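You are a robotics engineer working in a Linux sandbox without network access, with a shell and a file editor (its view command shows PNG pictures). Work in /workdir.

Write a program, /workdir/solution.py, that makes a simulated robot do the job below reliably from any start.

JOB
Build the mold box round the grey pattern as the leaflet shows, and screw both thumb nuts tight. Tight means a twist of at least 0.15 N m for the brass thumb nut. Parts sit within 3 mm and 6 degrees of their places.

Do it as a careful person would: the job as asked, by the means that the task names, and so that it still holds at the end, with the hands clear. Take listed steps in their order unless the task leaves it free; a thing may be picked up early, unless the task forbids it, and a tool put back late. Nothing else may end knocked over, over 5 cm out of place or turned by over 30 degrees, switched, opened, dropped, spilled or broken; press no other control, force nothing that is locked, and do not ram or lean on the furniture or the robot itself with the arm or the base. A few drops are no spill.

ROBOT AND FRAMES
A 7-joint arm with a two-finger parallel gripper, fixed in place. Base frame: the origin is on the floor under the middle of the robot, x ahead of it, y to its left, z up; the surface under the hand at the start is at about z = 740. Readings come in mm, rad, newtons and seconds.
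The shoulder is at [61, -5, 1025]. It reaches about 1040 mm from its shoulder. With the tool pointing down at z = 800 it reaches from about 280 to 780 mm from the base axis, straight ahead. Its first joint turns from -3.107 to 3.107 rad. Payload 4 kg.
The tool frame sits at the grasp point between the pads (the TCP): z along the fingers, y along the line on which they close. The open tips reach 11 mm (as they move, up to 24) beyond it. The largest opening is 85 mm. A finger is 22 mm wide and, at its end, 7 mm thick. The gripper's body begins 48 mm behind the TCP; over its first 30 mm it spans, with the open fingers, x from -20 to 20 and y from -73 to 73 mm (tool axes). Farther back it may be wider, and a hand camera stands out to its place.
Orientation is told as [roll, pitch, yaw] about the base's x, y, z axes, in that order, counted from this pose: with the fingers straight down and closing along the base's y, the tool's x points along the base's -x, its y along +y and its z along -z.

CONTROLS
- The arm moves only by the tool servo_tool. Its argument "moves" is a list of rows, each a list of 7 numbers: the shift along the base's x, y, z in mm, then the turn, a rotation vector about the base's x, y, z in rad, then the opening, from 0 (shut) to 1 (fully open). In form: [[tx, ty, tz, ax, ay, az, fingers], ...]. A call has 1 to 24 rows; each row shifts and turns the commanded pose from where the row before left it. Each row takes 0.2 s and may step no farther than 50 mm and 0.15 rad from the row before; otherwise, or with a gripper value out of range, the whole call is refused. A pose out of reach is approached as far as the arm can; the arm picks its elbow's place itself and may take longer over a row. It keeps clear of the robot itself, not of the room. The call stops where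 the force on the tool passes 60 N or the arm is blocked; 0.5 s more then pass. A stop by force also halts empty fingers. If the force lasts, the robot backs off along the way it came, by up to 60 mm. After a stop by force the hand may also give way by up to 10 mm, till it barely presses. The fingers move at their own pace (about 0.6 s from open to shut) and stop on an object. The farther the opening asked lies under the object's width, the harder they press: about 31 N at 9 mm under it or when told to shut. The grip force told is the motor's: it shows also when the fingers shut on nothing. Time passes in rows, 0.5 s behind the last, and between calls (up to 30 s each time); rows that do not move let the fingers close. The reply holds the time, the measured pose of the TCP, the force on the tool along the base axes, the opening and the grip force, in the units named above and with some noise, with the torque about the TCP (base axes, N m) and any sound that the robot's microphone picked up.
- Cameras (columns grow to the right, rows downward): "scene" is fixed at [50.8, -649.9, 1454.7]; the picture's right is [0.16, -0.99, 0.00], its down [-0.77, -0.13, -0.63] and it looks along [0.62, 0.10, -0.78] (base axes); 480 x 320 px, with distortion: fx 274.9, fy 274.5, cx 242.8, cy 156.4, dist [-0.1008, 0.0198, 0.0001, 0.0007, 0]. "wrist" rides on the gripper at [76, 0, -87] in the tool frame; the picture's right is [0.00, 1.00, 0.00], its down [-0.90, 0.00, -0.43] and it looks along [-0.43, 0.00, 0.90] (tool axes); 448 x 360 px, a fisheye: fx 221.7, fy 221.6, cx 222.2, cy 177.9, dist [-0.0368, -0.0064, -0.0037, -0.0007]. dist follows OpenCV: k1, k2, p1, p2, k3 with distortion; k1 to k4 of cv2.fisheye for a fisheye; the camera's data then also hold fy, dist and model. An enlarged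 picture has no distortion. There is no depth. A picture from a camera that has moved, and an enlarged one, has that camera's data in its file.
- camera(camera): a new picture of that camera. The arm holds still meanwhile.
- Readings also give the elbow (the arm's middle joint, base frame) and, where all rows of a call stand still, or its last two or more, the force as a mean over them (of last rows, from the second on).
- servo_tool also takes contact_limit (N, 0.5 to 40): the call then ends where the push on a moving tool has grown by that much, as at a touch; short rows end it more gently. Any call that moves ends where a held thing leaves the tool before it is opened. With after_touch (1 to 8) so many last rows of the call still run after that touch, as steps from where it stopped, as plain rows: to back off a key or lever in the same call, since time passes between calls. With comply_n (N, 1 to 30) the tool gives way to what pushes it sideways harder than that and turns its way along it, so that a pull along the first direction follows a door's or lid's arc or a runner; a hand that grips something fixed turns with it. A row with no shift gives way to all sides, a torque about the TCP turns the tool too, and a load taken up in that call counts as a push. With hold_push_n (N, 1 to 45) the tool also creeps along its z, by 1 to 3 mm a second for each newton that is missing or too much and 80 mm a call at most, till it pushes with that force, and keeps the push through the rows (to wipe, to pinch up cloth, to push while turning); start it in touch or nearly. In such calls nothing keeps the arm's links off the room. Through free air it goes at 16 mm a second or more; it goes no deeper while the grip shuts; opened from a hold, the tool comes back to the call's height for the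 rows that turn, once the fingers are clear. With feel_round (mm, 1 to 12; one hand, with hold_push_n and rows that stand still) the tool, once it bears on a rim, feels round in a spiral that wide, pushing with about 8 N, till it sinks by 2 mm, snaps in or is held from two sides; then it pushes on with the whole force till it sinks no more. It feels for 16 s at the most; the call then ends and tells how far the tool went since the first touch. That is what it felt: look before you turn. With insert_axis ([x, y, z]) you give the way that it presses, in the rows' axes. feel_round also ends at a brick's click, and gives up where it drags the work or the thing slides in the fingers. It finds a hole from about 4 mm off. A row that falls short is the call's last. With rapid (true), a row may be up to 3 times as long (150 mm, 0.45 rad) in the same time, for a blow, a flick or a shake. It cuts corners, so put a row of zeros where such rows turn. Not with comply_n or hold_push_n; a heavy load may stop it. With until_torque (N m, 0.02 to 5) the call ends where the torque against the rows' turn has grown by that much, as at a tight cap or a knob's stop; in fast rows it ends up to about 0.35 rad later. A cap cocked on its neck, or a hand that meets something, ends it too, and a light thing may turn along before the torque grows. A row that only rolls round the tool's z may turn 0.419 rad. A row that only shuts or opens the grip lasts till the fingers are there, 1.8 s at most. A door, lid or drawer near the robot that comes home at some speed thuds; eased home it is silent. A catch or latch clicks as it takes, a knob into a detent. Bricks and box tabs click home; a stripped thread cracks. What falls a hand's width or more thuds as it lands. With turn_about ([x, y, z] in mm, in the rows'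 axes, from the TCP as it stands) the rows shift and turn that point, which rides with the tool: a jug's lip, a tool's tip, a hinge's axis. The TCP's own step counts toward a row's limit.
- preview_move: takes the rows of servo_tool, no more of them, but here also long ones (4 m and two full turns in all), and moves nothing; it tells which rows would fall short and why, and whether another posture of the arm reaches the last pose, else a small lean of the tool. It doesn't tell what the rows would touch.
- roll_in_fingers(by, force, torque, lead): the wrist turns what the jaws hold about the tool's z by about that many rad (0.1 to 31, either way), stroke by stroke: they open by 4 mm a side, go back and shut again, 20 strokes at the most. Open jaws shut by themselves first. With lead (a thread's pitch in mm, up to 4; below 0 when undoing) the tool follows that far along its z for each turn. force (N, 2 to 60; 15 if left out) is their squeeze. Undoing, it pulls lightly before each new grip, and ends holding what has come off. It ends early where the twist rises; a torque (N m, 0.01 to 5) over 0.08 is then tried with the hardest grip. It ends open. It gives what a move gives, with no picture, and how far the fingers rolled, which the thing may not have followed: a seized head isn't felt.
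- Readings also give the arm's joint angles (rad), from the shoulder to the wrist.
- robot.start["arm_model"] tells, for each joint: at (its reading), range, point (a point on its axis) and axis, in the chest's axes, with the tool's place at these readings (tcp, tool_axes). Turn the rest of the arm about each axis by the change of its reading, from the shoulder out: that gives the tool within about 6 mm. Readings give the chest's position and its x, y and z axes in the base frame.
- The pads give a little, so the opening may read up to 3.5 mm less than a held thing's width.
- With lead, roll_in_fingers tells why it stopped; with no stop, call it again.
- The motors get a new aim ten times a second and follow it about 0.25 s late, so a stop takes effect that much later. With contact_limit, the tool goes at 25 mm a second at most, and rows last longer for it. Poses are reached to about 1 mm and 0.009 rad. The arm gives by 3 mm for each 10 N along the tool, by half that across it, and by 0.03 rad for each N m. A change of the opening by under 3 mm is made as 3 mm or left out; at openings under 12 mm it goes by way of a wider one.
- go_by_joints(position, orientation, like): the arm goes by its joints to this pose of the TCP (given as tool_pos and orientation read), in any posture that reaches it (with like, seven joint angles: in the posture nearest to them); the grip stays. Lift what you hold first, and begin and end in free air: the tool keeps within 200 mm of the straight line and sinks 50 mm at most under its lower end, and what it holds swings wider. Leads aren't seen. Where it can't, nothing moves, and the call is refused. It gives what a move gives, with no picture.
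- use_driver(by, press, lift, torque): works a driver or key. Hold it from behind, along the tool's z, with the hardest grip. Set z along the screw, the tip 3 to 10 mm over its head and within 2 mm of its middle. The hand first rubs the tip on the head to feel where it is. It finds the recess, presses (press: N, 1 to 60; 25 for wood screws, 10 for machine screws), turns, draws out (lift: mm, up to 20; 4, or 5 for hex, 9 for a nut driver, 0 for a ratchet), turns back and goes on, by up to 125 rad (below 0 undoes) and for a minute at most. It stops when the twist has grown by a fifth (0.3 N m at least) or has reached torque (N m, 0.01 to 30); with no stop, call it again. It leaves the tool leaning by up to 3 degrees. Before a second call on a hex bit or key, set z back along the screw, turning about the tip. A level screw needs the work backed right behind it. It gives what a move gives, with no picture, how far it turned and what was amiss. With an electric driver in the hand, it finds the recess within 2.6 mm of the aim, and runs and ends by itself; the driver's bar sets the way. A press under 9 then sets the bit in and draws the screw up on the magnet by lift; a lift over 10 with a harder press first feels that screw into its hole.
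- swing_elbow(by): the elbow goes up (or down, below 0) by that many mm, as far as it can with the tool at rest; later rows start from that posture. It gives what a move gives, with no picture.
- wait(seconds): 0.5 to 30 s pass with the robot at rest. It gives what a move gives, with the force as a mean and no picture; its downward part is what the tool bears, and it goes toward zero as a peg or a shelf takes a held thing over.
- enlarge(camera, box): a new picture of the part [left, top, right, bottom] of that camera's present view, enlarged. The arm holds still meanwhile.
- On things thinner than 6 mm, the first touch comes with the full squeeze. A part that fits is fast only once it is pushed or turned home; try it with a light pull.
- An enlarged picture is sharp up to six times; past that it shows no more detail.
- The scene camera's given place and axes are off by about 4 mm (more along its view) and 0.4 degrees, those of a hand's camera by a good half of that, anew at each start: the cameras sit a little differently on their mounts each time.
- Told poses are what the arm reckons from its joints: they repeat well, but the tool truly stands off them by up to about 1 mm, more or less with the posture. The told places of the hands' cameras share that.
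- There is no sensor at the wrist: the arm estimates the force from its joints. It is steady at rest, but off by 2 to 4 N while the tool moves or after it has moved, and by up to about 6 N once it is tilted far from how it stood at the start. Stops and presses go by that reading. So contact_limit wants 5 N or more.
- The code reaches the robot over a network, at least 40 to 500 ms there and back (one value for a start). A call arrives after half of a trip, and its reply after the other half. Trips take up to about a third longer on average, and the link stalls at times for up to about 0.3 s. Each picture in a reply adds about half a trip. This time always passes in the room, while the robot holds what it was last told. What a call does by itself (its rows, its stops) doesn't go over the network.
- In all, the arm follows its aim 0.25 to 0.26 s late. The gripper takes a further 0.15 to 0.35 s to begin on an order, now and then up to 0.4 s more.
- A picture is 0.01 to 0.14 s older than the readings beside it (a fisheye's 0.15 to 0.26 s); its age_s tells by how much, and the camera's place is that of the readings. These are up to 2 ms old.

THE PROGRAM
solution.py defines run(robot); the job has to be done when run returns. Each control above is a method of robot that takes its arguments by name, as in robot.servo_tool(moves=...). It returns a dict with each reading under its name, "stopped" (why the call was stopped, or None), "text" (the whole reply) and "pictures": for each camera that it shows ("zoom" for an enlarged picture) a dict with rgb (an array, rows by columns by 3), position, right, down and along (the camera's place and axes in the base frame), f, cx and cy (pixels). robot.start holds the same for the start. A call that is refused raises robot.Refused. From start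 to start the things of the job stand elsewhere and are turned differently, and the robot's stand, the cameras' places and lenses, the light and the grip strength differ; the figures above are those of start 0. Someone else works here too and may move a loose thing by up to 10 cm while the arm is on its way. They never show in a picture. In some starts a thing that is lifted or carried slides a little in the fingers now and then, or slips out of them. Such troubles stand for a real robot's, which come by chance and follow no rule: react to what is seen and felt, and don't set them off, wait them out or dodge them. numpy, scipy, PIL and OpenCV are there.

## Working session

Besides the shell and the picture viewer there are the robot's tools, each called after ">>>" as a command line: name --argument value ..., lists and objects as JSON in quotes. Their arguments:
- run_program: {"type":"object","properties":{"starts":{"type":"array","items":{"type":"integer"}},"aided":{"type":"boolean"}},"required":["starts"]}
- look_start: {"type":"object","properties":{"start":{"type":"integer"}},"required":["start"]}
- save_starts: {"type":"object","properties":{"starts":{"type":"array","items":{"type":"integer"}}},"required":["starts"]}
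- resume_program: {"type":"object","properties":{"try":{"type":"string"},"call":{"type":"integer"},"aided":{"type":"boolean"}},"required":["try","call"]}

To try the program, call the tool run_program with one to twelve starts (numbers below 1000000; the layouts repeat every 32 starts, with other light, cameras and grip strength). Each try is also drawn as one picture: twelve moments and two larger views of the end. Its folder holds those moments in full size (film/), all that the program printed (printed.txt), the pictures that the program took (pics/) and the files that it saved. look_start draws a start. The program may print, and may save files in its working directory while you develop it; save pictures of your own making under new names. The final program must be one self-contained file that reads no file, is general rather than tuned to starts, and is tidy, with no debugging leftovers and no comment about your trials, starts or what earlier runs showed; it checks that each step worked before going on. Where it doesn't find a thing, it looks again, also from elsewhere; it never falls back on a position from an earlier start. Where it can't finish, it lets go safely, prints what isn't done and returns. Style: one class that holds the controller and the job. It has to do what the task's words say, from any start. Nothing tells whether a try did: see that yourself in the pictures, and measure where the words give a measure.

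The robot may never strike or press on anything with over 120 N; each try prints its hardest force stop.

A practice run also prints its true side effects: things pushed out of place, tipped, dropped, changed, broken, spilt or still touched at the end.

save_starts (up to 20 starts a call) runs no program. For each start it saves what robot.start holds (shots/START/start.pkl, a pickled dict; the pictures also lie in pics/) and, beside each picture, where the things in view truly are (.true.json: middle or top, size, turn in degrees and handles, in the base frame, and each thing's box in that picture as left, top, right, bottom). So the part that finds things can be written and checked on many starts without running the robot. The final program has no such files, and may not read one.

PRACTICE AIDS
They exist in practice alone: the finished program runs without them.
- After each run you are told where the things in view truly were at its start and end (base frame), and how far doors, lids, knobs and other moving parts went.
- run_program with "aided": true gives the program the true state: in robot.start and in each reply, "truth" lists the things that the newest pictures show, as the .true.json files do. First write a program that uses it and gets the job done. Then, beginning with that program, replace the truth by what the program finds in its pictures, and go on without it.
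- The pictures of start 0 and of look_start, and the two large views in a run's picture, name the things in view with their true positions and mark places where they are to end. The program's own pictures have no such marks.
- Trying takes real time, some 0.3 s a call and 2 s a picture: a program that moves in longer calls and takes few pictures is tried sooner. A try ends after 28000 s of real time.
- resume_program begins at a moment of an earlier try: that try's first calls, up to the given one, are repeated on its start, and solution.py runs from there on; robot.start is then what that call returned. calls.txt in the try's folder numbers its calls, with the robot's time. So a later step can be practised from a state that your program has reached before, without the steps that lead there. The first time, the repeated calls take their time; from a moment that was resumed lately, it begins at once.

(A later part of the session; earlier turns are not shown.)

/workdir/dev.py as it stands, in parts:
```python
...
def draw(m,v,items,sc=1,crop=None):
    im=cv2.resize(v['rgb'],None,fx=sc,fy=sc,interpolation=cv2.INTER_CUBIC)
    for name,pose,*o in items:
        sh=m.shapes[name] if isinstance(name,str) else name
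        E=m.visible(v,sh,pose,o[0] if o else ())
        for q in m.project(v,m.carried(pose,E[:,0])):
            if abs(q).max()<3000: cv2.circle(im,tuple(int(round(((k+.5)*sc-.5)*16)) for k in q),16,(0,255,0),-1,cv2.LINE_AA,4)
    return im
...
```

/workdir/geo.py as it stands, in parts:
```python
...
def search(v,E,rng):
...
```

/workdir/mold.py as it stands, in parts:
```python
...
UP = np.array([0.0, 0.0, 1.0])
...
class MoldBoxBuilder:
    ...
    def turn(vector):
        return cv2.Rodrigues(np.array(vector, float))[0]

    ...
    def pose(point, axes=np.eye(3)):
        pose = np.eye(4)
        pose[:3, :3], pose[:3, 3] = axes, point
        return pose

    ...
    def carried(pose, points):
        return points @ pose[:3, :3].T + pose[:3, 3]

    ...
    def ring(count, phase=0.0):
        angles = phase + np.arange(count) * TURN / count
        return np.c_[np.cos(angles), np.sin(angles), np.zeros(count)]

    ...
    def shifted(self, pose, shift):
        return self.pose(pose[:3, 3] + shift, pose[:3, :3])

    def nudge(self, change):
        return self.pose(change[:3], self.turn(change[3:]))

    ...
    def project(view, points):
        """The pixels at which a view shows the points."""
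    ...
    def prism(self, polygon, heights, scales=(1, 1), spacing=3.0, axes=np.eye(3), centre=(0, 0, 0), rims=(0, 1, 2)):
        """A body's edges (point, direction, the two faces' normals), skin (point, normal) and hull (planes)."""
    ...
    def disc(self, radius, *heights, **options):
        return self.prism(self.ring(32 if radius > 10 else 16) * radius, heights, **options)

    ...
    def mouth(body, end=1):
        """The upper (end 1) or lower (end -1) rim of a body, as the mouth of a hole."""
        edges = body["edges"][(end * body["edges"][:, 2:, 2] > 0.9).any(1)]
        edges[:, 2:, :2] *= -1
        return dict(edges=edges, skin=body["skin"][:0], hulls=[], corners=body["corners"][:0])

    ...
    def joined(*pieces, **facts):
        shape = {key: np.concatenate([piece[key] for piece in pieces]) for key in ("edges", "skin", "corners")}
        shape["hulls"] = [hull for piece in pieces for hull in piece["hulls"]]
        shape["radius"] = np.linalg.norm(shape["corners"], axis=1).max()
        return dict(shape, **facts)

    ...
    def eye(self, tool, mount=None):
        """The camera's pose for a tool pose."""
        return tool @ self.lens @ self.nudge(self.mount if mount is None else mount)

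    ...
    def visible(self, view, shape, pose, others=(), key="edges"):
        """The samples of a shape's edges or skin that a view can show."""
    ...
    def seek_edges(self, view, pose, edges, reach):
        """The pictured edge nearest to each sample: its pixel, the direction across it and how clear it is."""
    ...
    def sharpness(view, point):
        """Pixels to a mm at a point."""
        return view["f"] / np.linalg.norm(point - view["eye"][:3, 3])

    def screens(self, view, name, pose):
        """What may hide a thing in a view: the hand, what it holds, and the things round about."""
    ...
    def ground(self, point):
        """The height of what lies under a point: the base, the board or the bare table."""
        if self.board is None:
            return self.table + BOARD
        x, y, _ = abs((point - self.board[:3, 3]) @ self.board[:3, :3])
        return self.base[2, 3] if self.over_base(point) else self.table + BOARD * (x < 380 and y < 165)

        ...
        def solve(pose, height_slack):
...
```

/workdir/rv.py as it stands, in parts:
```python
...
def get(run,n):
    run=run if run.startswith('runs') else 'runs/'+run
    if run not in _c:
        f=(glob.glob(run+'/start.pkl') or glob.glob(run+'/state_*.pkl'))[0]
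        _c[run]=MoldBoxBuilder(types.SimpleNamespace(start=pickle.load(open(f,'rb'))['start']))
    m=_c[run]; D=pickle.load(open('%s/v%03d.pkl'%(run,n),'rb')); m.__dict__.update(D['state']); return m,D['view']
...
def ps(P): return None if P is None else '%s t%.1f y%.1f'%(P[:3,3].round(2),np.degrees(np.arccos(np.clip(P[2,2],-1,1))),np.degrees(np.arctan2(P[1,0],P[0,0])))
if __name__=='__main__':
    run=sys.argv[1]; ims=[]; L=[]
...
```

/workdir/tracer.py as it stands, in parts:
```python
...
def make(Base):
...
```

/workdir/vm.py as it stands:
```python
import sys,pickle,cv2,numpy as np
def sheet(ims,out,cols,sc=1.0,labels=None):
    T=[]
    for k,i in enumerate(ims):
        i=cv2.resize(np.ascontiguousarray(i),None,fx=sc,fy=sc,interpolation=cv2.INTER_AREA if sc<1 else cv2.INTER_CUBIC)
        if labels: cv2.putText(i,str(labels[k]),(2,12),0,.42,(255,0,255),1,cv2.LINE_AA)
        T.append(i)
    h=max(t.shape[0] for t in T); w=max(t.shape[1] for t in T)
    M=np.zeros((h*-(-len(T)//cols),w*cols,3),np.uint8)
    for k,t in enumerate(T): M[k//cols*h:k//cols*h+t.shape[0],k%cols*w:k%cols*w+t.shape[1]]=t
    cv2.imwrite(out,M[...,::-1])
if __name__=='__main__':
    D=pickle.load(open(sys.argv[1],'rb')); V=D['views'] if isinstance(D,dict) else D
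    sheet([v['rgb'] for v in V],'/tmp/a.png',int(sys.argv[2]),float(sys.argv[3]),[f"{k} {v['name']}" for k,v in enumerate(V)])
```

>>> run_program --starts '[9,4,5,8,2]' --aided true

```text
start 9: the program crashed; ended at 652 s after 365 calls; force stops 0; side effects: none; picture: runs/013_start9/film.png
truly, at the start (base frame, mm): grooved mold base middle [465.0, -437.0, 789.0], turned -135.0 degrees; grey hexagon pattern middle [610.0, -216.0, 757.0], turned 33.0 degrees; blue mold wall middle [600.0, -303.0, 771.0], turned -135.0 degrees; orange mold wall middle [373.0, -564.0, 771.0], turned -45.0 degrees; blue mold wall middle [646.0, -349.0, 771.0], turned -135.0 degrees; orange mold wall middle [330.0, -608.0, 771.0], turned -45.0 degrees; black clamp bar middle [550.0, -522.0, 754.0], turned -135.0 degrees; white pouring cone middle [265.0, -434.0, 758.0], turned 146.0 degrees; brass thumb nut middle [293.0, -327.0, 747.0], turned -131.0 degrees; brass thumb nut middle [221.0, -502.0, 756.0], turned -140.0 degrees; small red hexagon middle [738.0, -59.0, 748.0], turned -135.0 degrees; black packet middle [797.0, -127.0, 749.0], turned -132.0 degrees; brown kit box left front ear middle [836.0, 49.0, 741.0], turned to -0.0 degrees (shut 90.0, open 0.0)
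truly, at the end (base frame, mm): grooved mold base middle [459.0, -435.0, 789.0], turned -135.0 degrees; grey hexagon pattern middle [460.0, -435.0, 769.0], turned 44.0 degrees; blue mold wall middle [486.0, -462.0, 783.0], turned 45.0 degrees; orange mold wall middle [431.0, -464.0, 783.0], turned -45.0 degrees; blue mold wall middle [433.0, -408.0, 783.0], turned 45.0 degrees; orange mold wall middle [489.0, -407.0, 783.0], turned -45.0 degrees; black clamp bar middle [460.0, -436.0, 810.0], turned -135.0 degrees; white pouring cone middle [265.0, -434.0, 758.0], turned 146.0 degrees; brass thumb nut middle [408.0, -486.0, 828.0], turned -116.0 degrees; brown project board middle [487.0, -458.0, 750.0], turned -135.0 degrees; leaflet middle [672.0, -666.0, 873.0], turned -135.0 degrees
truly, parts that move: brown kit box left front ear turns from 90 (shut) to 0 (open) degrees: -0 at the start, -0 to -0 on the way, -0 at the end; brown kit box inner wall turns from 90 (shut) to 0 (open) degrees: -0 at the start, -0 to -0 on the way, -0 at the end
Traceback (most recent call last):
  File "solution.py", line 5, in run
    tracer.make(MoldBoxBuilder)(robot).run()
    ~~~~~~~~~~~~~~~~~~~~~~~~~~~~~~~~~~~~~~^^
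  File "/workdir/mold.py", line 1406, in run
    self.keep_trying(lambda: self.tighten(number), lambda: number in self.tight, 4)
    ~~~~~~~~~~~~~~~~^^^^^^^^^^^^^^^^^^^^^^^^^^^^^^^^^^^^^^^^^^^^^^^^^^^^^^^^^^^^^^^
  File "/workdir/mold.py", line 1392, in keep_trying
    step()
    ~~~~^^
  File "/workdir/mold.py", line 1406, in <lambda>
    self.keep_trying(lambda: self.tighten(number), lambda: number in self.tight, 4)
                             ~~~~~~~~~~~~^^^^^^^^
  File "/workdir/tracer.py", line 51, in tighten
    def tighten(s,n): s.snap('tighten%d'%n); s.p('=== tighten',n); super().tighten(n)
                                                                   ~~~~~~~~~~~~~~~^^^
  File "/workdir/mold.py", line 1357, in tighten
    self.travel(goal(30))
                ~~~~^^^^
  File "/workdir/mold.py", line 1353, in goal
    stud = self.carried(self.base, np.r_[self.seat("nut", number)[:2, 3], height + rise])
  File "/workdir/mold.py", line 94, in carried
    return points @ pose[:3, :3].T + pose[:3, 3]
           ~~~~~~~^~~~~~~~~~~~~~~~
ValueError: matmul: Input operand 1 has a mismatch in its core dimension 0, with gufunc signature (n?,k),(k,m?)->(n?,m?) (size 3 is different from 5)

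start 4: the program crashed; ended at 411 s after 246 calls; force stops 0; side effects: mold bar is still touched; picture: runs/013_start4/film.png
truly, at the start (base frame, mm): grooved mold base middle [70.0, -638.0, 789.0], turned -180.0 degrees; grey hexagon pattern middle [277.0, -513.0, 757.0], turned 103.0 degrees; blue mold wall middle [260.0, -638.0, 771.0], turned -180.0 degrees; orange mold wall middle [-85.0, -663.0, 771.0], turned -90.0 degrees; blue mold wall middle [260.0, -703.0, 771.0], turned -180.0 degrees; orange mold wall middle [-147.0, -663.0, 771.0], turned -90.0 degrees; black clamp bar middle [99.0, -776.0, 754.0], turned -160.0 degrees; white pouring cone middle [-22.0, -427.0, 758.0], turned -120.0 degrees; brass thumb nut middle [89.0, -431.0, 747.0], turned 41.0 degrees; brass thumb nut middle [-142.0, -548.0, 756.0], turned -122.0 degrees; brown project board middle [70.0, -668.0, 750.0], turned -180.0 degrees
truly, at the end (base frame, mm): grooved mold base middle [70.0, -638.0, 789.0], turned -180.0 degrees; grey hexagon pattern middle [70.0, -639.0, 769.0], turned -180.0 degrees; blue mold wall middle [70.0, -600.0, 783.0], turned -180.0 degrees; orange mold wall middle [29.0, -639.0, 783.0], turned -90.0 degrees; blue mold wall middle [70.0, -676.0, 783.0], turned -180.0 degrees; orange mold wall middle [111.0, -638.0, 783.0], turned -90.0 degrees; black clamp bar middle [99.0, -775.0, 756.0], turned -160.0 degrees; white pouring cone middle [-22.0, -427.0, 758.0], turned -120.0 degrees; brass thumb nut middle [89.0, -431.0, 747.0], turned 41.0 degrees; brass thumb nut middle [-142.0, -548.0, 756.0], turned -122.0 degrees; brown project board middle [70.0, -668.0, 750.0], turned -180.0 degrees; leaflet middle [59.0, -947.0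, 873.0], turned -178.0 degrees; black packet middle [524.0, -653.0, 749.0], turned -177.0 degrees
truly, parts that move: brown kit box inner wall turns from 90 (shut) to 0 (open) degrees: -0 at the start, -0 to -0 on the way, -0 at the end; brown kit box wall top turns from 90 (shut) to 0 (open) degrees: -0 at the start, -0 to -0 on the way, -0 at the end; brown kit box left front ear turns from 90 (shut) to 0 (open) degrees: -0 at the start, -0 to -0 on the way, -0 at the end
the pattern slipped out of the fingers; trying again
there is no room to set the bar down; trying again
Traceback (most recent call last):
  File "/workdir/mold.py", line 1392, in keep_trying
    step()
    ~~~~^^
  File "/workdir/mold.py", line 1403, in <lambda>
    self.keep_trying(lambda: self.build_in(name), lambda: not self.missing(name), 16)
                             ~~~~~~~~~~~~~^^^^^^
  File "/workdir/tracer.py", line 50, in build_in
    def build_in(s,n): s.snap(n); s.p('=== build',n,time.strftime('%H:%M:%S')); super().build_in(n)
                                                                                ~~~~~~~~~~~~~~~~^^^
  File "/workdir/mold.py", line 1346, in build_in
    self.set_down()
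    ~~~~~~~~~~~~~^^
  File "/workdir/mold.py", line 1237, in set_down
    raise RuntimeError(f"there is no room to set the {name} down")
RuntimeError: there is no room to set the bar down

During handling of the above exception, another exception occurred:

Traceback (most recent call last):
  File "solution.py", line 5, in run
    tracer.make(MoldBoxBuilder)(robot).run()
    ~~~~~~~~~~~~~~~~~~~~~~~~~~~~~~~~~~~~~~^^
  File "/workdir/mold.py", line 1403, in run
    self.keep_trying(lambda: self.build_in(name), lambda: not self.missing(name), 16)
    ~~~~~~~~~~~~~~~~^^^^^^^^^^^^^^^^^^^^^^^^^^^^^^^^^^^^^^^^^^^^^^^^^^^^^^^^^^^^^^^^^
  File "/workdir/mold.py", line 1395, in keep_trying
    self.recover()
    ~~~~~~~~~~~~^^
  File "/workdir/tracer.py", line 72, in recover
    def recover(s): s.p('!!! recover',sys.exc_info()[1]); super().recover()
                                                          ~~~~~~~~~~~~~~~^^
  File "/workdir/mold.py", line 1381, in recover
    self.set_down()
    ~~~~~~~~~~~~~^^
  File "/workdir/mold.py", line 1237, in set_down
    raise RuntimeError(f"there is no room to set the {name} down")
RuntimeError: there is no room to set the bar down

start 5: the program crashed; ended at 586 s after 372 calls; force stops 0; side effects: none; picture: runs/013_start5/film.png
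truly, at the start (base frame, mm): grooved mold base middle [395.0, -508.0, 789.0], turned -135.0 degrees; grey hexagon pattern middle [170.0, -471.0, 748.0], turned -140.0 degrees; blue mold wall middle [529.0, -373.0, 771.0], turned -135.0 degrees; orange mold wall middle [303.0, -635.0, 771.0], turned -45.0 degrees; blue mold wall middle [575.0, -419.0, 771.0], turned -135.0 degrees; orange mold wall middle [259.0, -679.0, 771.0], turned -45.0 degrees; black clamp bar middle [436.0, -641.0, 754.0], turned 36.0 degrees; white pouring cone middle [281.0, -359.0, 758.0], turned 160.0 degrees; brass thumb nut middle [477.0, -289.0, 756.0], turned 168.0 degrees; brass thumb nut middle [416.0, -221.0, 747.0], turned 25.0 degrees; brown project board middle [416.0, -529.0, 750.0], turned -135.0 degrees
truly, at the end (base frame, mm): grooved mold base middle [395.0, -508.0, 789.0], turned -135.0 degrees; grey hexagon pattern middle [395.0, -508.0, 769.0], turned -135.0 degrees; blue mold wall middle [368.0, -481.0, 783.0], turned -135.0 degrees; orange mold wall middle [366.0, -537.0, 783.0], turned -45.0 degrees; blue mold wall middle [422.0, -535.0, 783.0], turned -135.0 degrees; orange mold wall middle [424.0, -479.0, 783.0], turned -45.0 degrees; black clamp bar middle [395.0, -508.0, 810.0], turned 45.0 degrees; white pouring cone middle [281.0, -359.0, 758.0], turned 160.0 degrees; brass thumb nut middle [344.0, -559.0, 828.0], turned 155.0 degrees; brass thumb nut middle [446.0, -457.0, 828.0], turned 26.0 degrees; brown project board middle [416.0, -529.0, 750.0], turned -135.0 degrees; leaflet middle [617.0, -718.0, 873.0], turned -135.0 degrees; white tub middle [759.0, -284.0, 751.0], turned -135.0 degrees; black packet middle [726.0, -197.0, 749.0], turned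 -132.0 degrees; small red hexagon middle [667.0, -129.0, 748.0], turned -135.0 degrees
truly, parts that move: brown kit box inner wall turns from 90 (shut) to 0 (open) degrees: -0 at the start, -0 to -0 on the way, -0 at the end; brown kit box left front ear turns from 90 (shut) to 0 (open) degrees: -0 at the start, -0 to -0 on the way, -0 at the end
Traceback (most recent call last):
  File "solution.py", line 5, in run
    tracer.make(MoldBoxBuilder)(robot).run()
    ~~~~~~~~~~~~~~~~~~~~~~~~~~~~~~~~~~~~~~^^
  File "/workdir/mold.py", line 1406, in run
    self.keep_trying(lambda: self.tighten(number), lambda: number in self.tight, 4)
    ~~~~~~~~~~~~~~~~^^^^^^^^^^^^^^^^^^^^^^^^^^^^^^^^^^^^^^^^^^^^^^^^^^^^^^^^^^^^^^^
  File "/workdir/mold.py", line 1392, in keep_trying
    step()
    ~~~~^^
  File "/workdir/mold.py", line 1406, in <lambda>
    self.keep_trying(lambda: self.tighten(number), lambda: number in self.tight, 4)
                             ~~~~~~~~~~~~^^^^^^^^
  File "/workdir/tracer.py", line 51, in tighten
    def tighten(s,n): s.snap('tighten%d'%n); s.p('=== tighten',n); super().tighten(n)
                                                                   ~~~~~~~~~~~~~~~^^^
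  File "/workdir/mold.py", line 1357, in tighten
    self.travel(goal(30))
                ~~~~^^^^
  File "/workdir/mold.py", line 1353, in goal
    stud = self.carried(self.base, np.r_[self.seat("nut", number)[:2, 3], height + rise])
  File "/workdir/mold.py", line 94, in carried
    return points @ pose[:3, :3].T + pose[:3, 3]
           ~~~~~~~^~~~~~~~~~~~~~~~
ValueError: matmul: Input operand 1 has a mismatch in its core dimension 0, with gufunc signature (n?,k),(k,m?)->(n?,m?) (size 3 is different from 5)

start 8: the program crashed; ended at 1190 s after 1304 calls; force stops 0; side effects: none; picture: runs/013_start8/film.png
truly, at the start (base frame, mm): grooved mold base middle [430.0, -472.0, 789.0], turned -135.0 degrees; grey hexagon pattern middle [431.0, -288.0, 757.0], turned 57.0 degrees; blue mold wall middle [564.0, -338.0, 771.0], turned -135.0 degrees; orange mold wall middle [338.0, -600.0, 771.0], turned -45.0 degrees; blue mold wall middle [610.0, -384.0, 771.0], turned -135.0 degrees; orange mold wall middle [294.0, -643.0, 771.0], turned -45.0 degrees; black clamp bar middle [515.0, -557.0, 754.0], turned -135.0 degrees; white pouring cone middle [184.0, -614.0, 767.0], turned 2.0 degrees; brass thumb nut middle [299.0, -426.0, 756.0], turned 94.0 degrees; brass thumb nut middle [175.0, -518.0, 754.0], turned -138.0 degrees; small red hexagon middle [702.0, -94.0, 748.0], turned -135.0 degrees; brown kit box left front ear middle [800.0, 14.0, 741.0], turned to -0.0 degrees (shut 90.0, open 0.0); black packet middle [762.0, -162.0, 749.0], turned -132.0 degrees; brown kit box inner wall middle [839.0, -106.0, 741.0], turned to -0.0 degrees (shut 90.0, open 0.0); brown kit box wall top middle [859.0, -85.0, 741.0], turned to -0.0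 degrees (shut 90.0, open 0.0); brown kit box front wall middle [880.0, -65.0, 741.0], turned to -0.0 degrees (shut 90.0, open 0.0)
truly, at the end (base frame, mm): grooved mold base middle [427.0, -471.0, 789.0], turned -136.0 degrees; grey hexagon pattern middle [427.0, -471.0, 769.0], turned 44.0 degrees; blue mold wall middle [453.0, -498.0, 783.0], turned 44.0 degrees; orange mold wall middle [397.0, -499.0, 783.0], turned -46.0 degrees; blue mold wall middle [400.0, -444.0, 783.0], turned 44.0 degrees; orange mold wall middle [456.0, -443.0, 783.0], turned -45.0 degrees; black clamp bar middle [427.0, -472.0, 810.0], turned -136.0 degrees; white pouring cone middle [184.0, -614.0, 767.0], turned 2.0 degrees; brass thumb nut middle [478.0, -420.0, 828.0], turned 91.0 degrees; brass thumb nut middle [263.0, -390.0, 754.0], turned -138.0 degrees; brown project board middle [451.0, -494.0, 750.0], turned -135.0 degrees
truly, parts that move: brown kit box left front ear turns from 90 (shut) to 0 (open) degrees: -0 at the start, -0 to -0 on the way, -0 at the end; brown kit box inner wall turns from 90 (shut) to 0 (open) degrees: -0 at the start, -0 to -0 on the way, -0 at the end; brown kit box wall top turns from 90 (shut) to 0 (open) degrees: -0 at the start, -0 to -0 on the way, -0 at the end; brown kit box front wall turns from 90 (shut) to 0 (open) degrees: -0 at the start, -0 to -0 on the way, -0 at the end
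Traceback (most recent call last):
  File "solution.py", line 5, in run
    tracer.make(MoldBoxBuilder)(robot).run()
    ~~~~~~~~~~~~~~~~~~~~~~~~~~~~~~~~~~~~~~^^
  File "/workdir/mold.py", line 1403, in run
    self.keep_trying(lambda: self.build_in(name), lambda: not self.missing(name), 16)
    ~~~~~~~~~~~~~~~~^^^^^^^^^^^^^^^^^^^^^^^^^^^^^^^^^^^^^^^^^^^^^^^^^^^^^^^^^^^^^^^^^
  File "/workdir/mold.py", line 1397, in keep_trying
    raise RuntimeError("too much went wrong")
RuntimeError: too much went wrong

start 2: the program crashed; ended at 682 s after 418 calls; force stops 0; side effects: none; picture: runs/013_start2/film.png
truly, at the start (base frame, mm): grooved mold base middle [638.0, 20.0, 789.0], turned -90.0 degrees; grey hexagon pattern middle [477.0, 241.0, 748.0], turned 149.0 degrees; blue mold wall middle [638.0, 210.0, 771.0], turned -90.0 degrees; orange mold wall middle [663.0, -135.0, 771.0], turned 0.0 degrees; blue mold wall middle [703.0, 210.0, 771.0], turned -90.0 degrees; orange mold wall middle [663.0, -197.0, 771.0], turned 0.0 degrees; black clamp bar middle [765.0, 5.0, 754.0], turned -112.0 degrees; white pouring cone middle [490.0, -39.0, 752.0], turned 44.0 degrees; brass thumb nut middle [504.0, 156.0, 756.0], turned 79.0 degrees; brass thumb nut middle [497.0, -134.0, 752.0], turned 60.0 degrees; brown project board middle [668.0, 20.0, 750.0], turned -90.0 degrees
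truly, at the end (base frame, mm): grooved mold base middle [635.0, 19.0, 789.0], turned -89.0 degrees; grey hexagon pattern middle [636.0, 19.0, 769.0], turned 91.0 degrees; blue mold wall middle [597.0, 19.0, 783.0], turned -89.0 degrees; orange mold wall middle [635.0, 60.0, 783.0], turned 1.0 degrees; blue mold wall middle [673.0, 20.0, 783.0], turned -89.0 degrees; orange mold wall middle [636.0, -22.0, 783.0], turned 1.0 degrees; black clamp bar middle [634.0, 19.0, 810.0], turned -89.0 degrees; white pouring cone middle [490.0, -39.0, 752.0], turned 44.0 degrees; brass thumb nut middle [636.0, -53.0, 828.0], turned 78.0 degrees; brass thumb nut middle [634.0, 91.0, 828.0], turned 118.0 degrees; brown project board middle [668.0, 20.0, 750.0], turned -90.0 degrees; leaflet middle [947.0, -13.0, 873.0], turned -90.0 degrees; white tub middle [738.0, 436.0, 751.0], turned -90.0 degrees; black packet middle [653.0, 474.0, 749.0], turned -87.0 degrees; small red hexagon middle [563.0, 480.0, 748.0], turned -90.0 degrees
truly, parts that move: brown kit box inner wall turns from 90 (shut) to 0 (open) degrees: -0 at the start, -0 to -0 on the way, -0 at the end
Traceback (most recent call last):
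  File "solution.py", line 5, in run
    tracer.make(MoldBoxBuilder)(robot).run()
    ~~~~~~~~~~~~~~~~~~~~~~~~~~~~~~~~~~~~~~^^
  File "/workdir/mold.py", line 1406, in run
    self.keep_trying(lambda: self.tighten(number), lambda: number in self.tight, 4)
    ~~~~~~~~~~~~~~~~^^^^^^^^^^^^^^^^^^^^^^^^^^^^^^^^^^^^^^^^^^^^^^^^^^^^^^^^^^^^^^^
  File "/workdir/mold.py", line 1392, in keep_trying
    step()
    ~~~~^^
  File "/workdir/mold.py", line 1406, in <lambda>
    self.keep_trying(lambda: self.tighten(number), lambda: number in self.tight, 4)
                             ~~~~~~~~~~~~^^^^^^^^
  File "/workdir/tracer.py", line 51, in tighten
    def tighten(s,n): s.snap('tighten%d'%n); s.p('=== tighten',n); super().tighten(n)
                                                                   ~~~~~~~~~~~~~~~^^^
  File "/workdir/mold.py", line 1357, in tighten
    self.travel(goal(30))
                ~~~~^^^^
  File "/workdir/mold.py", line 1353, in goal
    stud = self.carried(self.base, np.r_[self.seat("nut", number)[:2, 3], height + rise])
  File "/workdir/mold.py", line 94, in carried
    return points @ pose[:3, :3].T + pose[:3, 3]
           ~~~~~~~^~~~~~~~~~~~~~~~
ValueError: matmul: Input operand 1 has a mismatch in its core dimension 0, with gufunc signature (n?,k),(k,m?)->(n?,m?) (size 3 is different from 5)
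```

```bash
cd /workdir; for s in 9 5 2 8 4; do echo "--- $s"; grep -E "calibrated|grip [0-9]|base [0-9]|examine|recover|feel_round|tool went|goal|stop |lower|picked" runs/013_start$s/log.txt | awk '/pattern/&&!p{p=1} {print}' | sed -n 1,17p | cut -c1-190; done
```

```text
--- 9
  10   20   stop touch [466.1, -438.0, 785.0] [-1.0, -0.4, 0.7]
  11   25 calibrated [ 465.2 -437.2  764.9] t0.1 y44.9 table 739.92 [ 1.81 -0.37  6.48 -0.24 -0.18 -0.63] [ 0.01 -0.02] ERR [ 0.23 -0.22 -0.08] y-0.1 tilt 0
  26   74 base 12 [ 464.98 -437.14] 44.90 0.88 ERR [ 0.09 -0.1   0.08] y-0.1 tilt 0
  28   79 examine FAILED pattern 13 [ 465. -441.  777.] 0.35 1s
  33   85 base 16 [ 465.03 -437.05] 44.89 0.86 ERR [ 0.02 -0.05  0.08] y-0.1 tilt 0
  35   90 examine FAILED pattern 17 [ 464. -440.  779.] 0.22 1s
  38   92 base 19 [ 465.37 -437.09] 44.89 0.84 ERR [ 0.2  -0.32  0.08] y-0.1 tilt 0
  38   92 examine FAILED pattern 19 [ 434. -494.  774.] 0.27 0s
  42  100 examine pattern [20, 21] [ 610.1 -215.8  758. ] t0.7 y33.1 0.80 ERR [0.06 0.16 0.98] y0.1 tilt 0 1s
  48  113 picked w 48.4 [-2.3  0.  19.1] t179.8 y-60.1
  51  118 grip 23 [-2.3   0.02 19.4 ] ax [ 12. -15.] 0.83 ERR [-1.41  0.06 -0.3 ] y-0.1 tilt 1
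  52  118 base 24 [ 465.1  -437.21] 44.89 0.81 ERR [0.15 0.18 0.08] y-0.1 tilt 0
  55  126 grip 25 [-2.15  0.01 19.3 ] ax [  9. -15.] 0.85 ERR [-1.53  0.5   0.4 ] y-0.1 tilt 0
  56  126 base 26 [ 464.82 -436.91] 44.88 0.82 ERR [-0.2  -0.04  0.08] y-0.1 tilt 0
  64  136 goal [ 466.66 -437.69  788.24]
  65  136   stop touch [466.8, -437.7, 788.9] [-1.5, -1.2, 0.2]
  65  139 lower True [ 0.14 -0.01  0.66]
--- 5
  11   22   stop touch [397.0, -507.6, 784.8] [0.2, 0.3, -0.8]
  12   26 calibrated [ 395.1 -507.6  764.7] t0.0 y44.9 table 739.72 [-2.03  0.44 -2.09  0.39 -0.03  0.46] [ 0.01 -0.  ] ERR [ 0.11  0.43 -0.28] y-0.1 tilt 0
  27   73 base 12 [ 395.11 -507.28] 44.92 0.85 ERR [-0.38  0.62  0.28] y-0.1 tilt 0
  29   77 examine FAILED pattern 13 [ 395. -511.  780.] 0.83 1s
  35   84 base 16 [ 394.92 -507.61] 44.89 0.85 ERR [-0.23  0.33  0.29] y-0.1 tilt 0
  37   88 examine FAILED pattern 17 [ 394. -510.  780.] 0.57 1s
  40   91 base 19 [ 395.17 -507.68] 44.89 0.84 ERR [-0.24 -0.26  0.28] y-0.1 tilt 0
  42   95 examine FAILED pattern 20 [ 362. -562.  774.] 0.24 1s
  46  102 examine pattern [21, 22] [ 170.  -471.3  748.6] t1.0 y39.6 0.74 ERR [ 0.02 -0.26  0.56] y-0.4 tilt 0 1s
  52  111 picked w 48.4 [ 1.3  0.  19. ] t179.8 y-120.0
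  55  116 grip 24 [ 1.19  0.12 18.69] ax [-21.  -3.] 0.76 ERR [-0.49 -0.84 -0.03] y0.5 tilt 1
  56  116 base 25 [ 395.21 -507.78] 44.88 0.81 ERR [-0.16 -0.26  0.28] y-0.1 tilt 0
  59  123 grip 26 [ 1.28  0.12 18.57] ax [-24.  -2.] 0.82 ERR [-0.37 -0.85 -0.3 ] y-0.1 tilt 0
  60  123 base 27 [ 395.1 -507.4] 44.89 0.84 ERR [-0.54 -0.26  0.29] y-0.1 tilt 0
  68  132 goal [ 394.97 -506.58  787.31]
  69  132   stop touch [394.9, -506.6, 788.5] [0.9, 1.3, 1.3]
  69  135 lower True [-0.07 -0.02  1.19]
--- 2
  11   24   stop touch [637.5, 20.3, 784.5] [-1.1, -0.5, 1.5]
  12   29 calibrated [637.3  19.6 764.4] t0.0 y90.1 table 739.42 [ 2.12 -2.11 -0.83 -2.37  2.13  0.42] [-0.02  0.01] ERR [-0.66 -0.39 -0.58] y0.1 tilt 0
  28   83 examine pattern [11, 12] [476.3 240.1 748.6] t0.8 y29.6 0.73 ERR [-0.69 -0.88  0.57] y0.6 tilt 0 1s
  34   92 picked w 48.8 [-0.3  0.  23.7] t179.9 y-119.7
  37   98 grip 14 [-1.38  0.03 24.71] ax [-6. 12.] 0.82 ERR [-1.57  0.87  0.71] y0.4 tilt 1
  38   98 base 15 [637.59  19.47] 90.09 0.78 ERR [-0.1   0.67  0.59] y0.1 tilt 0
  41  105 grip 16 [-0.94  0.01 24.15] ax [-17.  15.] 0.80 ERR [-1.87  0.28  0.75] y0.2 tilt 0
  42  105 base 17 [637.02  19.7 ] 90.10 0.77 ERR [-0.7   0.74  0.6 ] y0.1 tilt 0
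  50  115 goal [638.37  19.35 792.54]
  51  115   stop touch [638.4, 19.2, 793.4] [1.1, -0.4, 0.9]
  51  117 lower True [ 0.03 -0.15  0.86]
  56  122 base 19 [637.4   19.72] 90.11 0.73 ERR [-0.39  0.54  0.59] y0.1 tilt 0
  58  126 examine pattern [18, 20] onbase [-0.5 -0.3  5.6] t0.7 y0.0 0.78 ERR [-0.32  0.17  1.05] y0.1 tilt 0 0s
  62  132 examine blue wall [21, 22] [636.8 209.3 769.7] t0.3 y90.1 0.73 ERR [-1.18 -0.72 -1.32] y0.1 tilt 0 1s
  68  144 picked w 4.8 [-0.8  0.  28.8] t179.9 y0.2
  71  149 grip 24 [-1.98  0.07 28.96] ax [7. 2.] 0.84 ERR [-0.93 -0.61  1.86] y0.5 tilt 0
  72  149 base 25 [637.3   19.75] 90.14 0.86 ERR [-0.25 -0.7   0.59] y0.1 tilt 0
--- 8
  10   20   stop touch [429.5, -472.1, 784.6] [0.9, 0.8, 1.5]
  11   24 calibrated [ 429.5 -472.1  764.5] t0.1 y45.0 table 739.52 [ 0.13  1.86 -3.57  2.1  -1.34 -0.6 ] [ 0.01 -0.03] ERR [-0.48 -0.12 -0.48] y0.0 tilt 0
  27   78 examine pattern [11, 12] [ 429.9 -287.7  757.7] t0.9 y57.5 0.69 ERR [-1.09  0.33  0.72] y0.5 tilt 0 1s
  33   88 picked w 48.3 [ 0.7 -0.  18.9] t179.7 y-119.9
  36   93 grip 14 [ 0.05  0.   19.21] ax [-17.  -3.] 0.72 ERR [-1.48  0.18  0.3 ] y-0.5 tilt 1
  37   93 base 15 [ 429.38 -472.2 ] 45.01 0.77 ERR [0.02 0.65 0.48] y0.0 tilt 0
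  40  101 grip 16 [ 0.23 -0.02 18.99] ax [-24.  -3.] 0.73 ERR [-0.67  0.79  0.7 ] y0.1 tilt 0
  41  101 base 17 [ 429.6  -471.99] 45.00 0.78 ERR [-0.11  0.39  0.48] y0.0 tilt 0
  49  111 goal [ 429.59 -472.22  787.5 ]
  50  111   stop touch [430.0, -471.9, 788.9] [0.3, 1.4, 1.5]
  50  113 lower True [0.41 0.32 1.4 ]
  55  118 base 19 [ 429.52 -472.3 ] 45.05 0.74 ERR [0.13 0.55 0.48] y0.1 tilt 0
  57  122 examine pattern [18, 20] onbase [ 0.2 -0.7  6.3] t0.3 y-0.2 0.83 ERR [-0.81  0.32  1.81] y-0.1 tilt 0 0s
  63  132 picked w 48.3 [-0.6  0.  18.6] t179.9 y-59.9
  66  136 grip 22 [-1.87  0.08 20.98] ax [25. 16.] 0.74 ERR [-1.1   0.45  0.88] y-0.4 tilt 0
  67  136 base 23 [ 429.49 -472.15] 45.01 0.82 ERR [-0.46  0.27  0.48] y0.0 tilt 0
  70  143 grip 24 [-1.72 -0.17 20.69] ax [15.  4.] 0.67 ERR [-1.56 -0.55  0.28] y0.1 tilt 1
--- 4
  10   17   stop touch [70.0, -637.4, 784.8] [-0.7, -1.1, 2.1]
  11   21 calibrated [  69.8 -638.1  764.7] t0.1 y-0.1 table 739.72 [-0.72  2.22 -0.01  1.57  2.91  1.17] [0.03 0.04] ERR [-0.17 -0.1  -0.28] y-0.1 tilt 0
  26   70 base 12 [  69.98 -638.01] -0.13 0.86 ERR [-0.02  0.01  0.28] y-0.1 tilt 0
  28   74 examine FAILED pattern 13 [  72. -639.  780.] 0.21 1s
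  33   80 base 16 [  69.73 -638.28] -0.15 0.81 ERR [ 0.36 -0.14  0.28] y-0.1 tilt 0
  35   84 examine FAILED pattern 17 [  68. -639.  776.] 0.59 0s
  38   86 base 19 [  69.89 -637.82] -0.09 0.81 ERR [-0.19  0.07  0.28] y-0.1 tilt 0
  40   90 examine FAILED pattern 20 [ 133. -658.  778.] 0.25 1s
  44   97 examine pattern [21, 22] [ 276.8 -512.9  757.6] t0.5 y43.0 0.80 ERR [-0.2   0.08  0.61] y0.0 tilt 0 1s
  50  107 picked w 48.3 [-0.8  0.  18.8] t179.8 y-179.9
  52  108   stop in row 6: the held thing left the tool; the commande [252.7, -529.2, 893.7] [0.4, -1.1, 0.5]
  52  110 !!! recover the pattern slipped out of the fingers
  58  119 examine pattern [24, 25] [ 278.8 -511.7  757.3] t1.2 y44.3 0.72 ERR [-0.23  0.3   0.35] y-0.7 tilt 0 1s
  64  129 picked w 48.3 [-0.8  0.  19.3] t179.7 y120.3
  67  135 grip 27 [-1.26  0.04 19.41] ax [-9. -3.] 0.75 ERR [-1.13  0.17 -0.19] y-0.4 tilt 1
  68  135 base 28 [  69.82 -637.91] -0.13 0.85 ERR [-0.17  0.11  0.28] y-0.1 tilt 0
  71  142 grip 29 [-1.16  0.08 19.32] ax [-10.  -3.] 0.70 ERR [-1.33  0.65  0.42] y0.2 tilt 1
```

```bash
cd /workdir && cat > t13.py <<'E'
from rv import *
ims=[]
for run,n,P in (('013_start9',25,None),('013_start9',21,22),('013_start4',29,None),('013_start4',22,23)):
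    m,v=get(run,n); m2,v2=get(run,n+1)
    if P is None: pose=v['tool']@m2.held[1]
    else: pose=m2.loose['pattern'][0]
    m,v=get(run,n)
    c=m.project(v,pose[None,:3,3])[0]; r=int(m.sharpness(v,pose[:3,3])*36); sc=330/r
    im=draw(m,v,[('pattern',pose,m.screens(v,'pattern',pose))],sc)
    x,y=(c*sc).astype(int); im=np.pad(im,((330,330),(330,330),(0,0)))[y:y+660,x:x+660]
    ims.append(np.clip((im/255.)**.6*255,0,255).astype(np.uint8))
sheet(ims,'/tmp/a.png',2,1)
E
python t13.py
```

```text
(no output)
```

View /tmp/a.png

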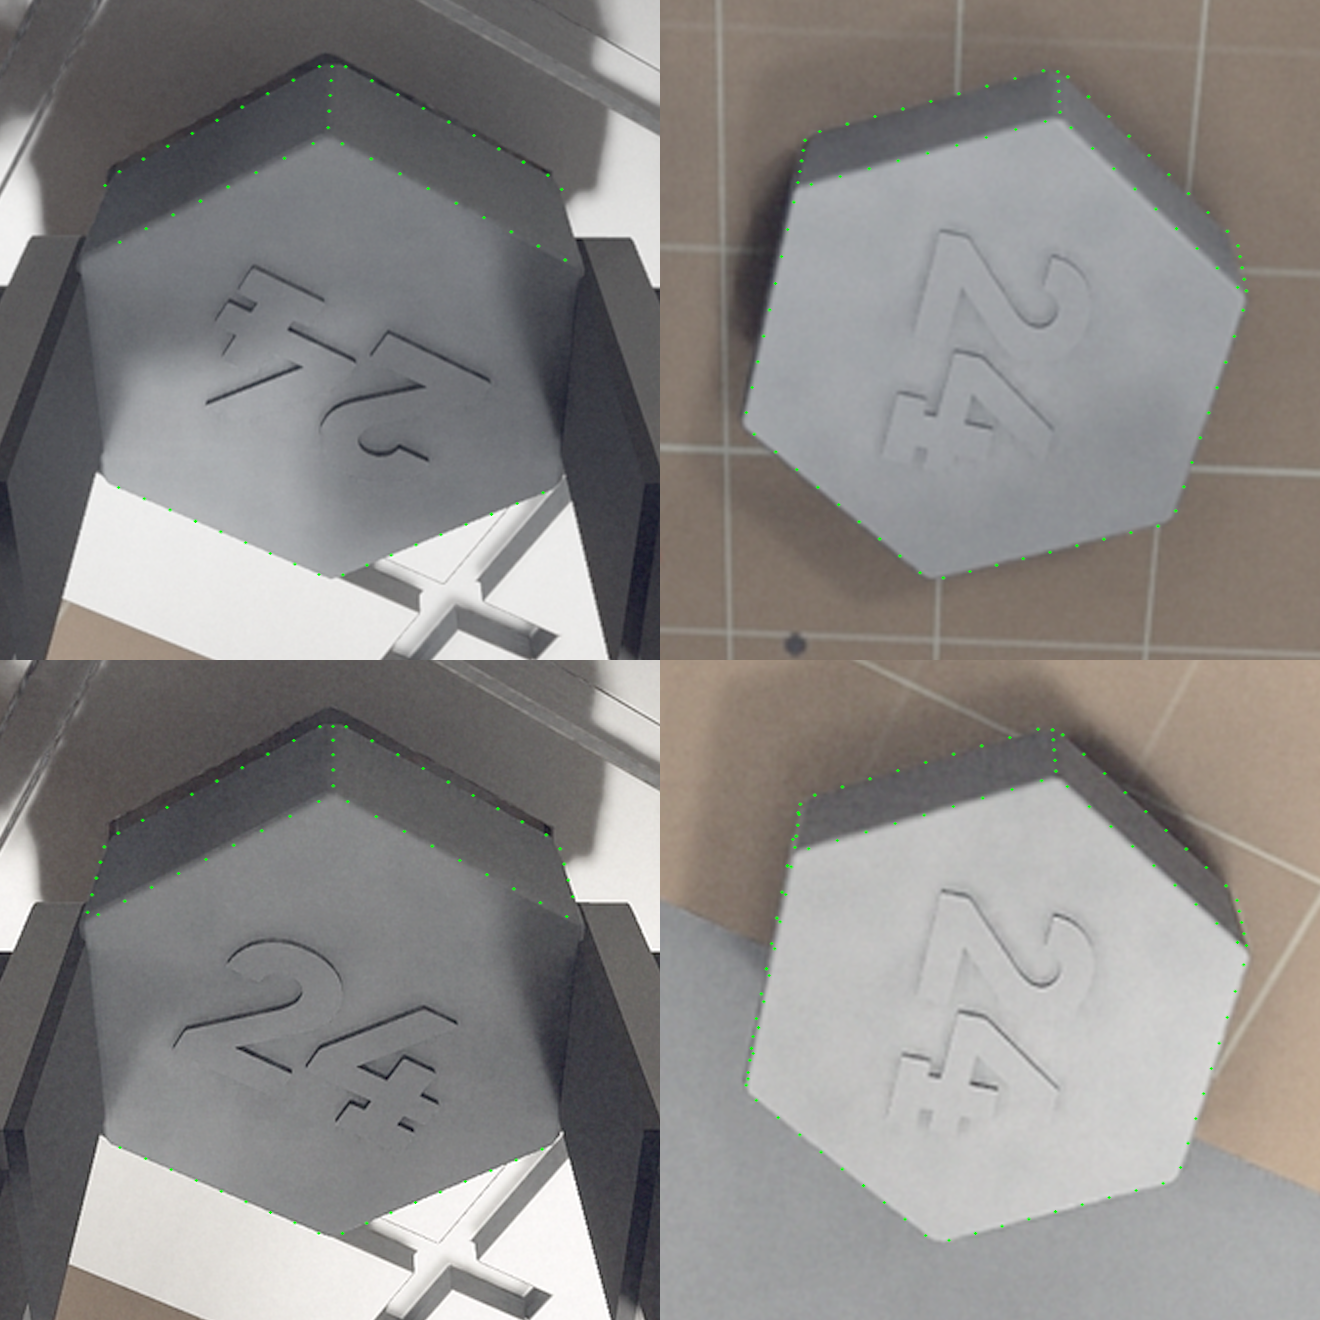

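```bash
cd /workdir && cat > t14.py <<'E'
from rv import *
import re,copy
def cases(name):
    out=[]
    for log in sorted(glob.glob('runs/013_*/log.txt')+glob.glob('runs/01[4-9]_*/log.txt')):
        run=log[:-8]
        for l in open(log):
            g=re.search(r'examine %s \[(\d+), (\d+)\] \[(.*?)\] t([\d.]+) y(\S+)'%name,l)
            if g and float(g[4])<3:
                V=[get(run,int(g[k]))[1] for k in (1,2)]; m=copy.copy(get(run,int(g[2]))[0])
                P=m.pose(np.array(g[3].split(),float),m.turn(UP*np.radians(float(g[5])))); out.append((m,V,P))
    return out
def shapefit(name,make,p0,slack,half):
    C=cases(name); print(name,len(C)); R=[]
    for m,V,P in C:
        P=P.copy(); P[2,3]=m.ground(P[:3,3])+half
        scr=[m.screens(v,name,P) for v in V]
        # linearise the shape
        S0=make(m,np.array(p0)); D=[make(m,np.array(p0)+d*1e-2)['edges'][:,0]-S0['edges'][:,0] for d in np.eye(len(p0))]
        E=S0['edges']; key={tuple(e.ravel().round(5)):i for i,e in enumerate(E)}
        x=np.zeros(len(p0)+5); sl=np.array(list(slack)+[2,2,.03,.3,.3])
        for reach in (4,3,2,2):
            rows=[];ms=[];tr=[]
            for j,(v,s) in enumerate(zip(V,scr)):
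                def place(x): return m.shifted(P@m.nudge([*x[-5:-3],0,0,0,x[-3]]),np.r_[x[-2:],0]*(2*j-1))
                vis=m.visible(v,S0,place(x),s); idx=[key[tuple(e.ravel().round(5))] for e in vis]
                def ed(x):
                    e=vis.copy(); e[:,0]+=sum(d[idx]*100*k for d,k in zip(D,x)); return e
                hit=m.seek_edges(v,place(x),ed(x),reach)
                f=lambda y:((m.project(v,m.carried(place(y),ed(y)[:,0]))-hit[0])*hit[1]).sum(1)
                m0=f(x); rows.append(np.array([f(x+d)-m0 for d in np.diag(sl)*1e-3]).T*1e3); ms.append(m0); tr.append(hit[2])
            J=np.concatenate(rows); ms=np.concatenate(ms); tr=np.concatenate(tr); c=np.zeros(len(x))
            for sp in np.geomspace(2*reach,.7,6):
                w=tr/(1+((ms+J@c)/sp)**2)**2; c=-np.linalg.solve((J.T*w)@J+np.eye(len(x)),(J.T*w)@ms+x/sl)
            x=x+c*sl
        R.append(np.r_[x[:len(p0)]+p0,np.median(abs(ms))])
    R=np.array(R); print(np.median(R,0),R.std(0))
if __name__=='__main__':
    shapefit('pattern',lambda m,p:m.joined(m.prism(m.ring(6)*28.2,(p[2],p[3]),(p[0]/28.2,p[1]/28.2)),colour='grey',folds=6),[28.2,27.5,-8,8],[1,1,.05,1.5],8)
    shapefit('pattern',lambda m,p:m.joined(m.prism(m.ring(6)*28.2,(p[2],p[3]),(p[0]/28.2,p[1]/28.2)),colour='grey',folds=6),[28.2,27.5,-8,8],[1,1,1,1.5],8)
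    shapefit('nut',lambda m,p:m.joined(m.disc(14,p[1],p[2],scales=(p[0]/14,p[0]/14)),m.mouth(m.disc(3.4,-7,p[2],scales=(p[3]/3.4,p[3]/3.4))),colour='brass',folds=0),[14.05,-2,7,3.4],[1,1.5,1.5,1],7)
E
OMP_NUM_THREADS=1 python t14.py; grep -h "ERR" runs/013_*/log.txt | grep -E "examine (nut|bar|blue|orange)" | awk '{print}' | sed -E 's/.*examine ([a-z]+).*ERR \[([^]]*)\].*/\1 \2/' | awk '{n[$1]++;z[$1]+=$4}END{for(k in n)print k,n[k],z[k]/n[k]}'
```

```text
pattern 6
[27.91 27.66 -8.    8.53  0.18] [0.17 0.04 0.   0.31 0.02]
pattern 6
[27.91 27.65 -7.89  8.61  0.17] [0.17 0.03 0.22 0.22 0.02]
nut 6
[14.12 -1.69  7.36  3.36  0.27] [0.02 0.12 0.09 0.03 0.09]
orange 20 -0.126
nut 28 0.666429
bar 9 -0.218889
blue 27 -0.99037
```

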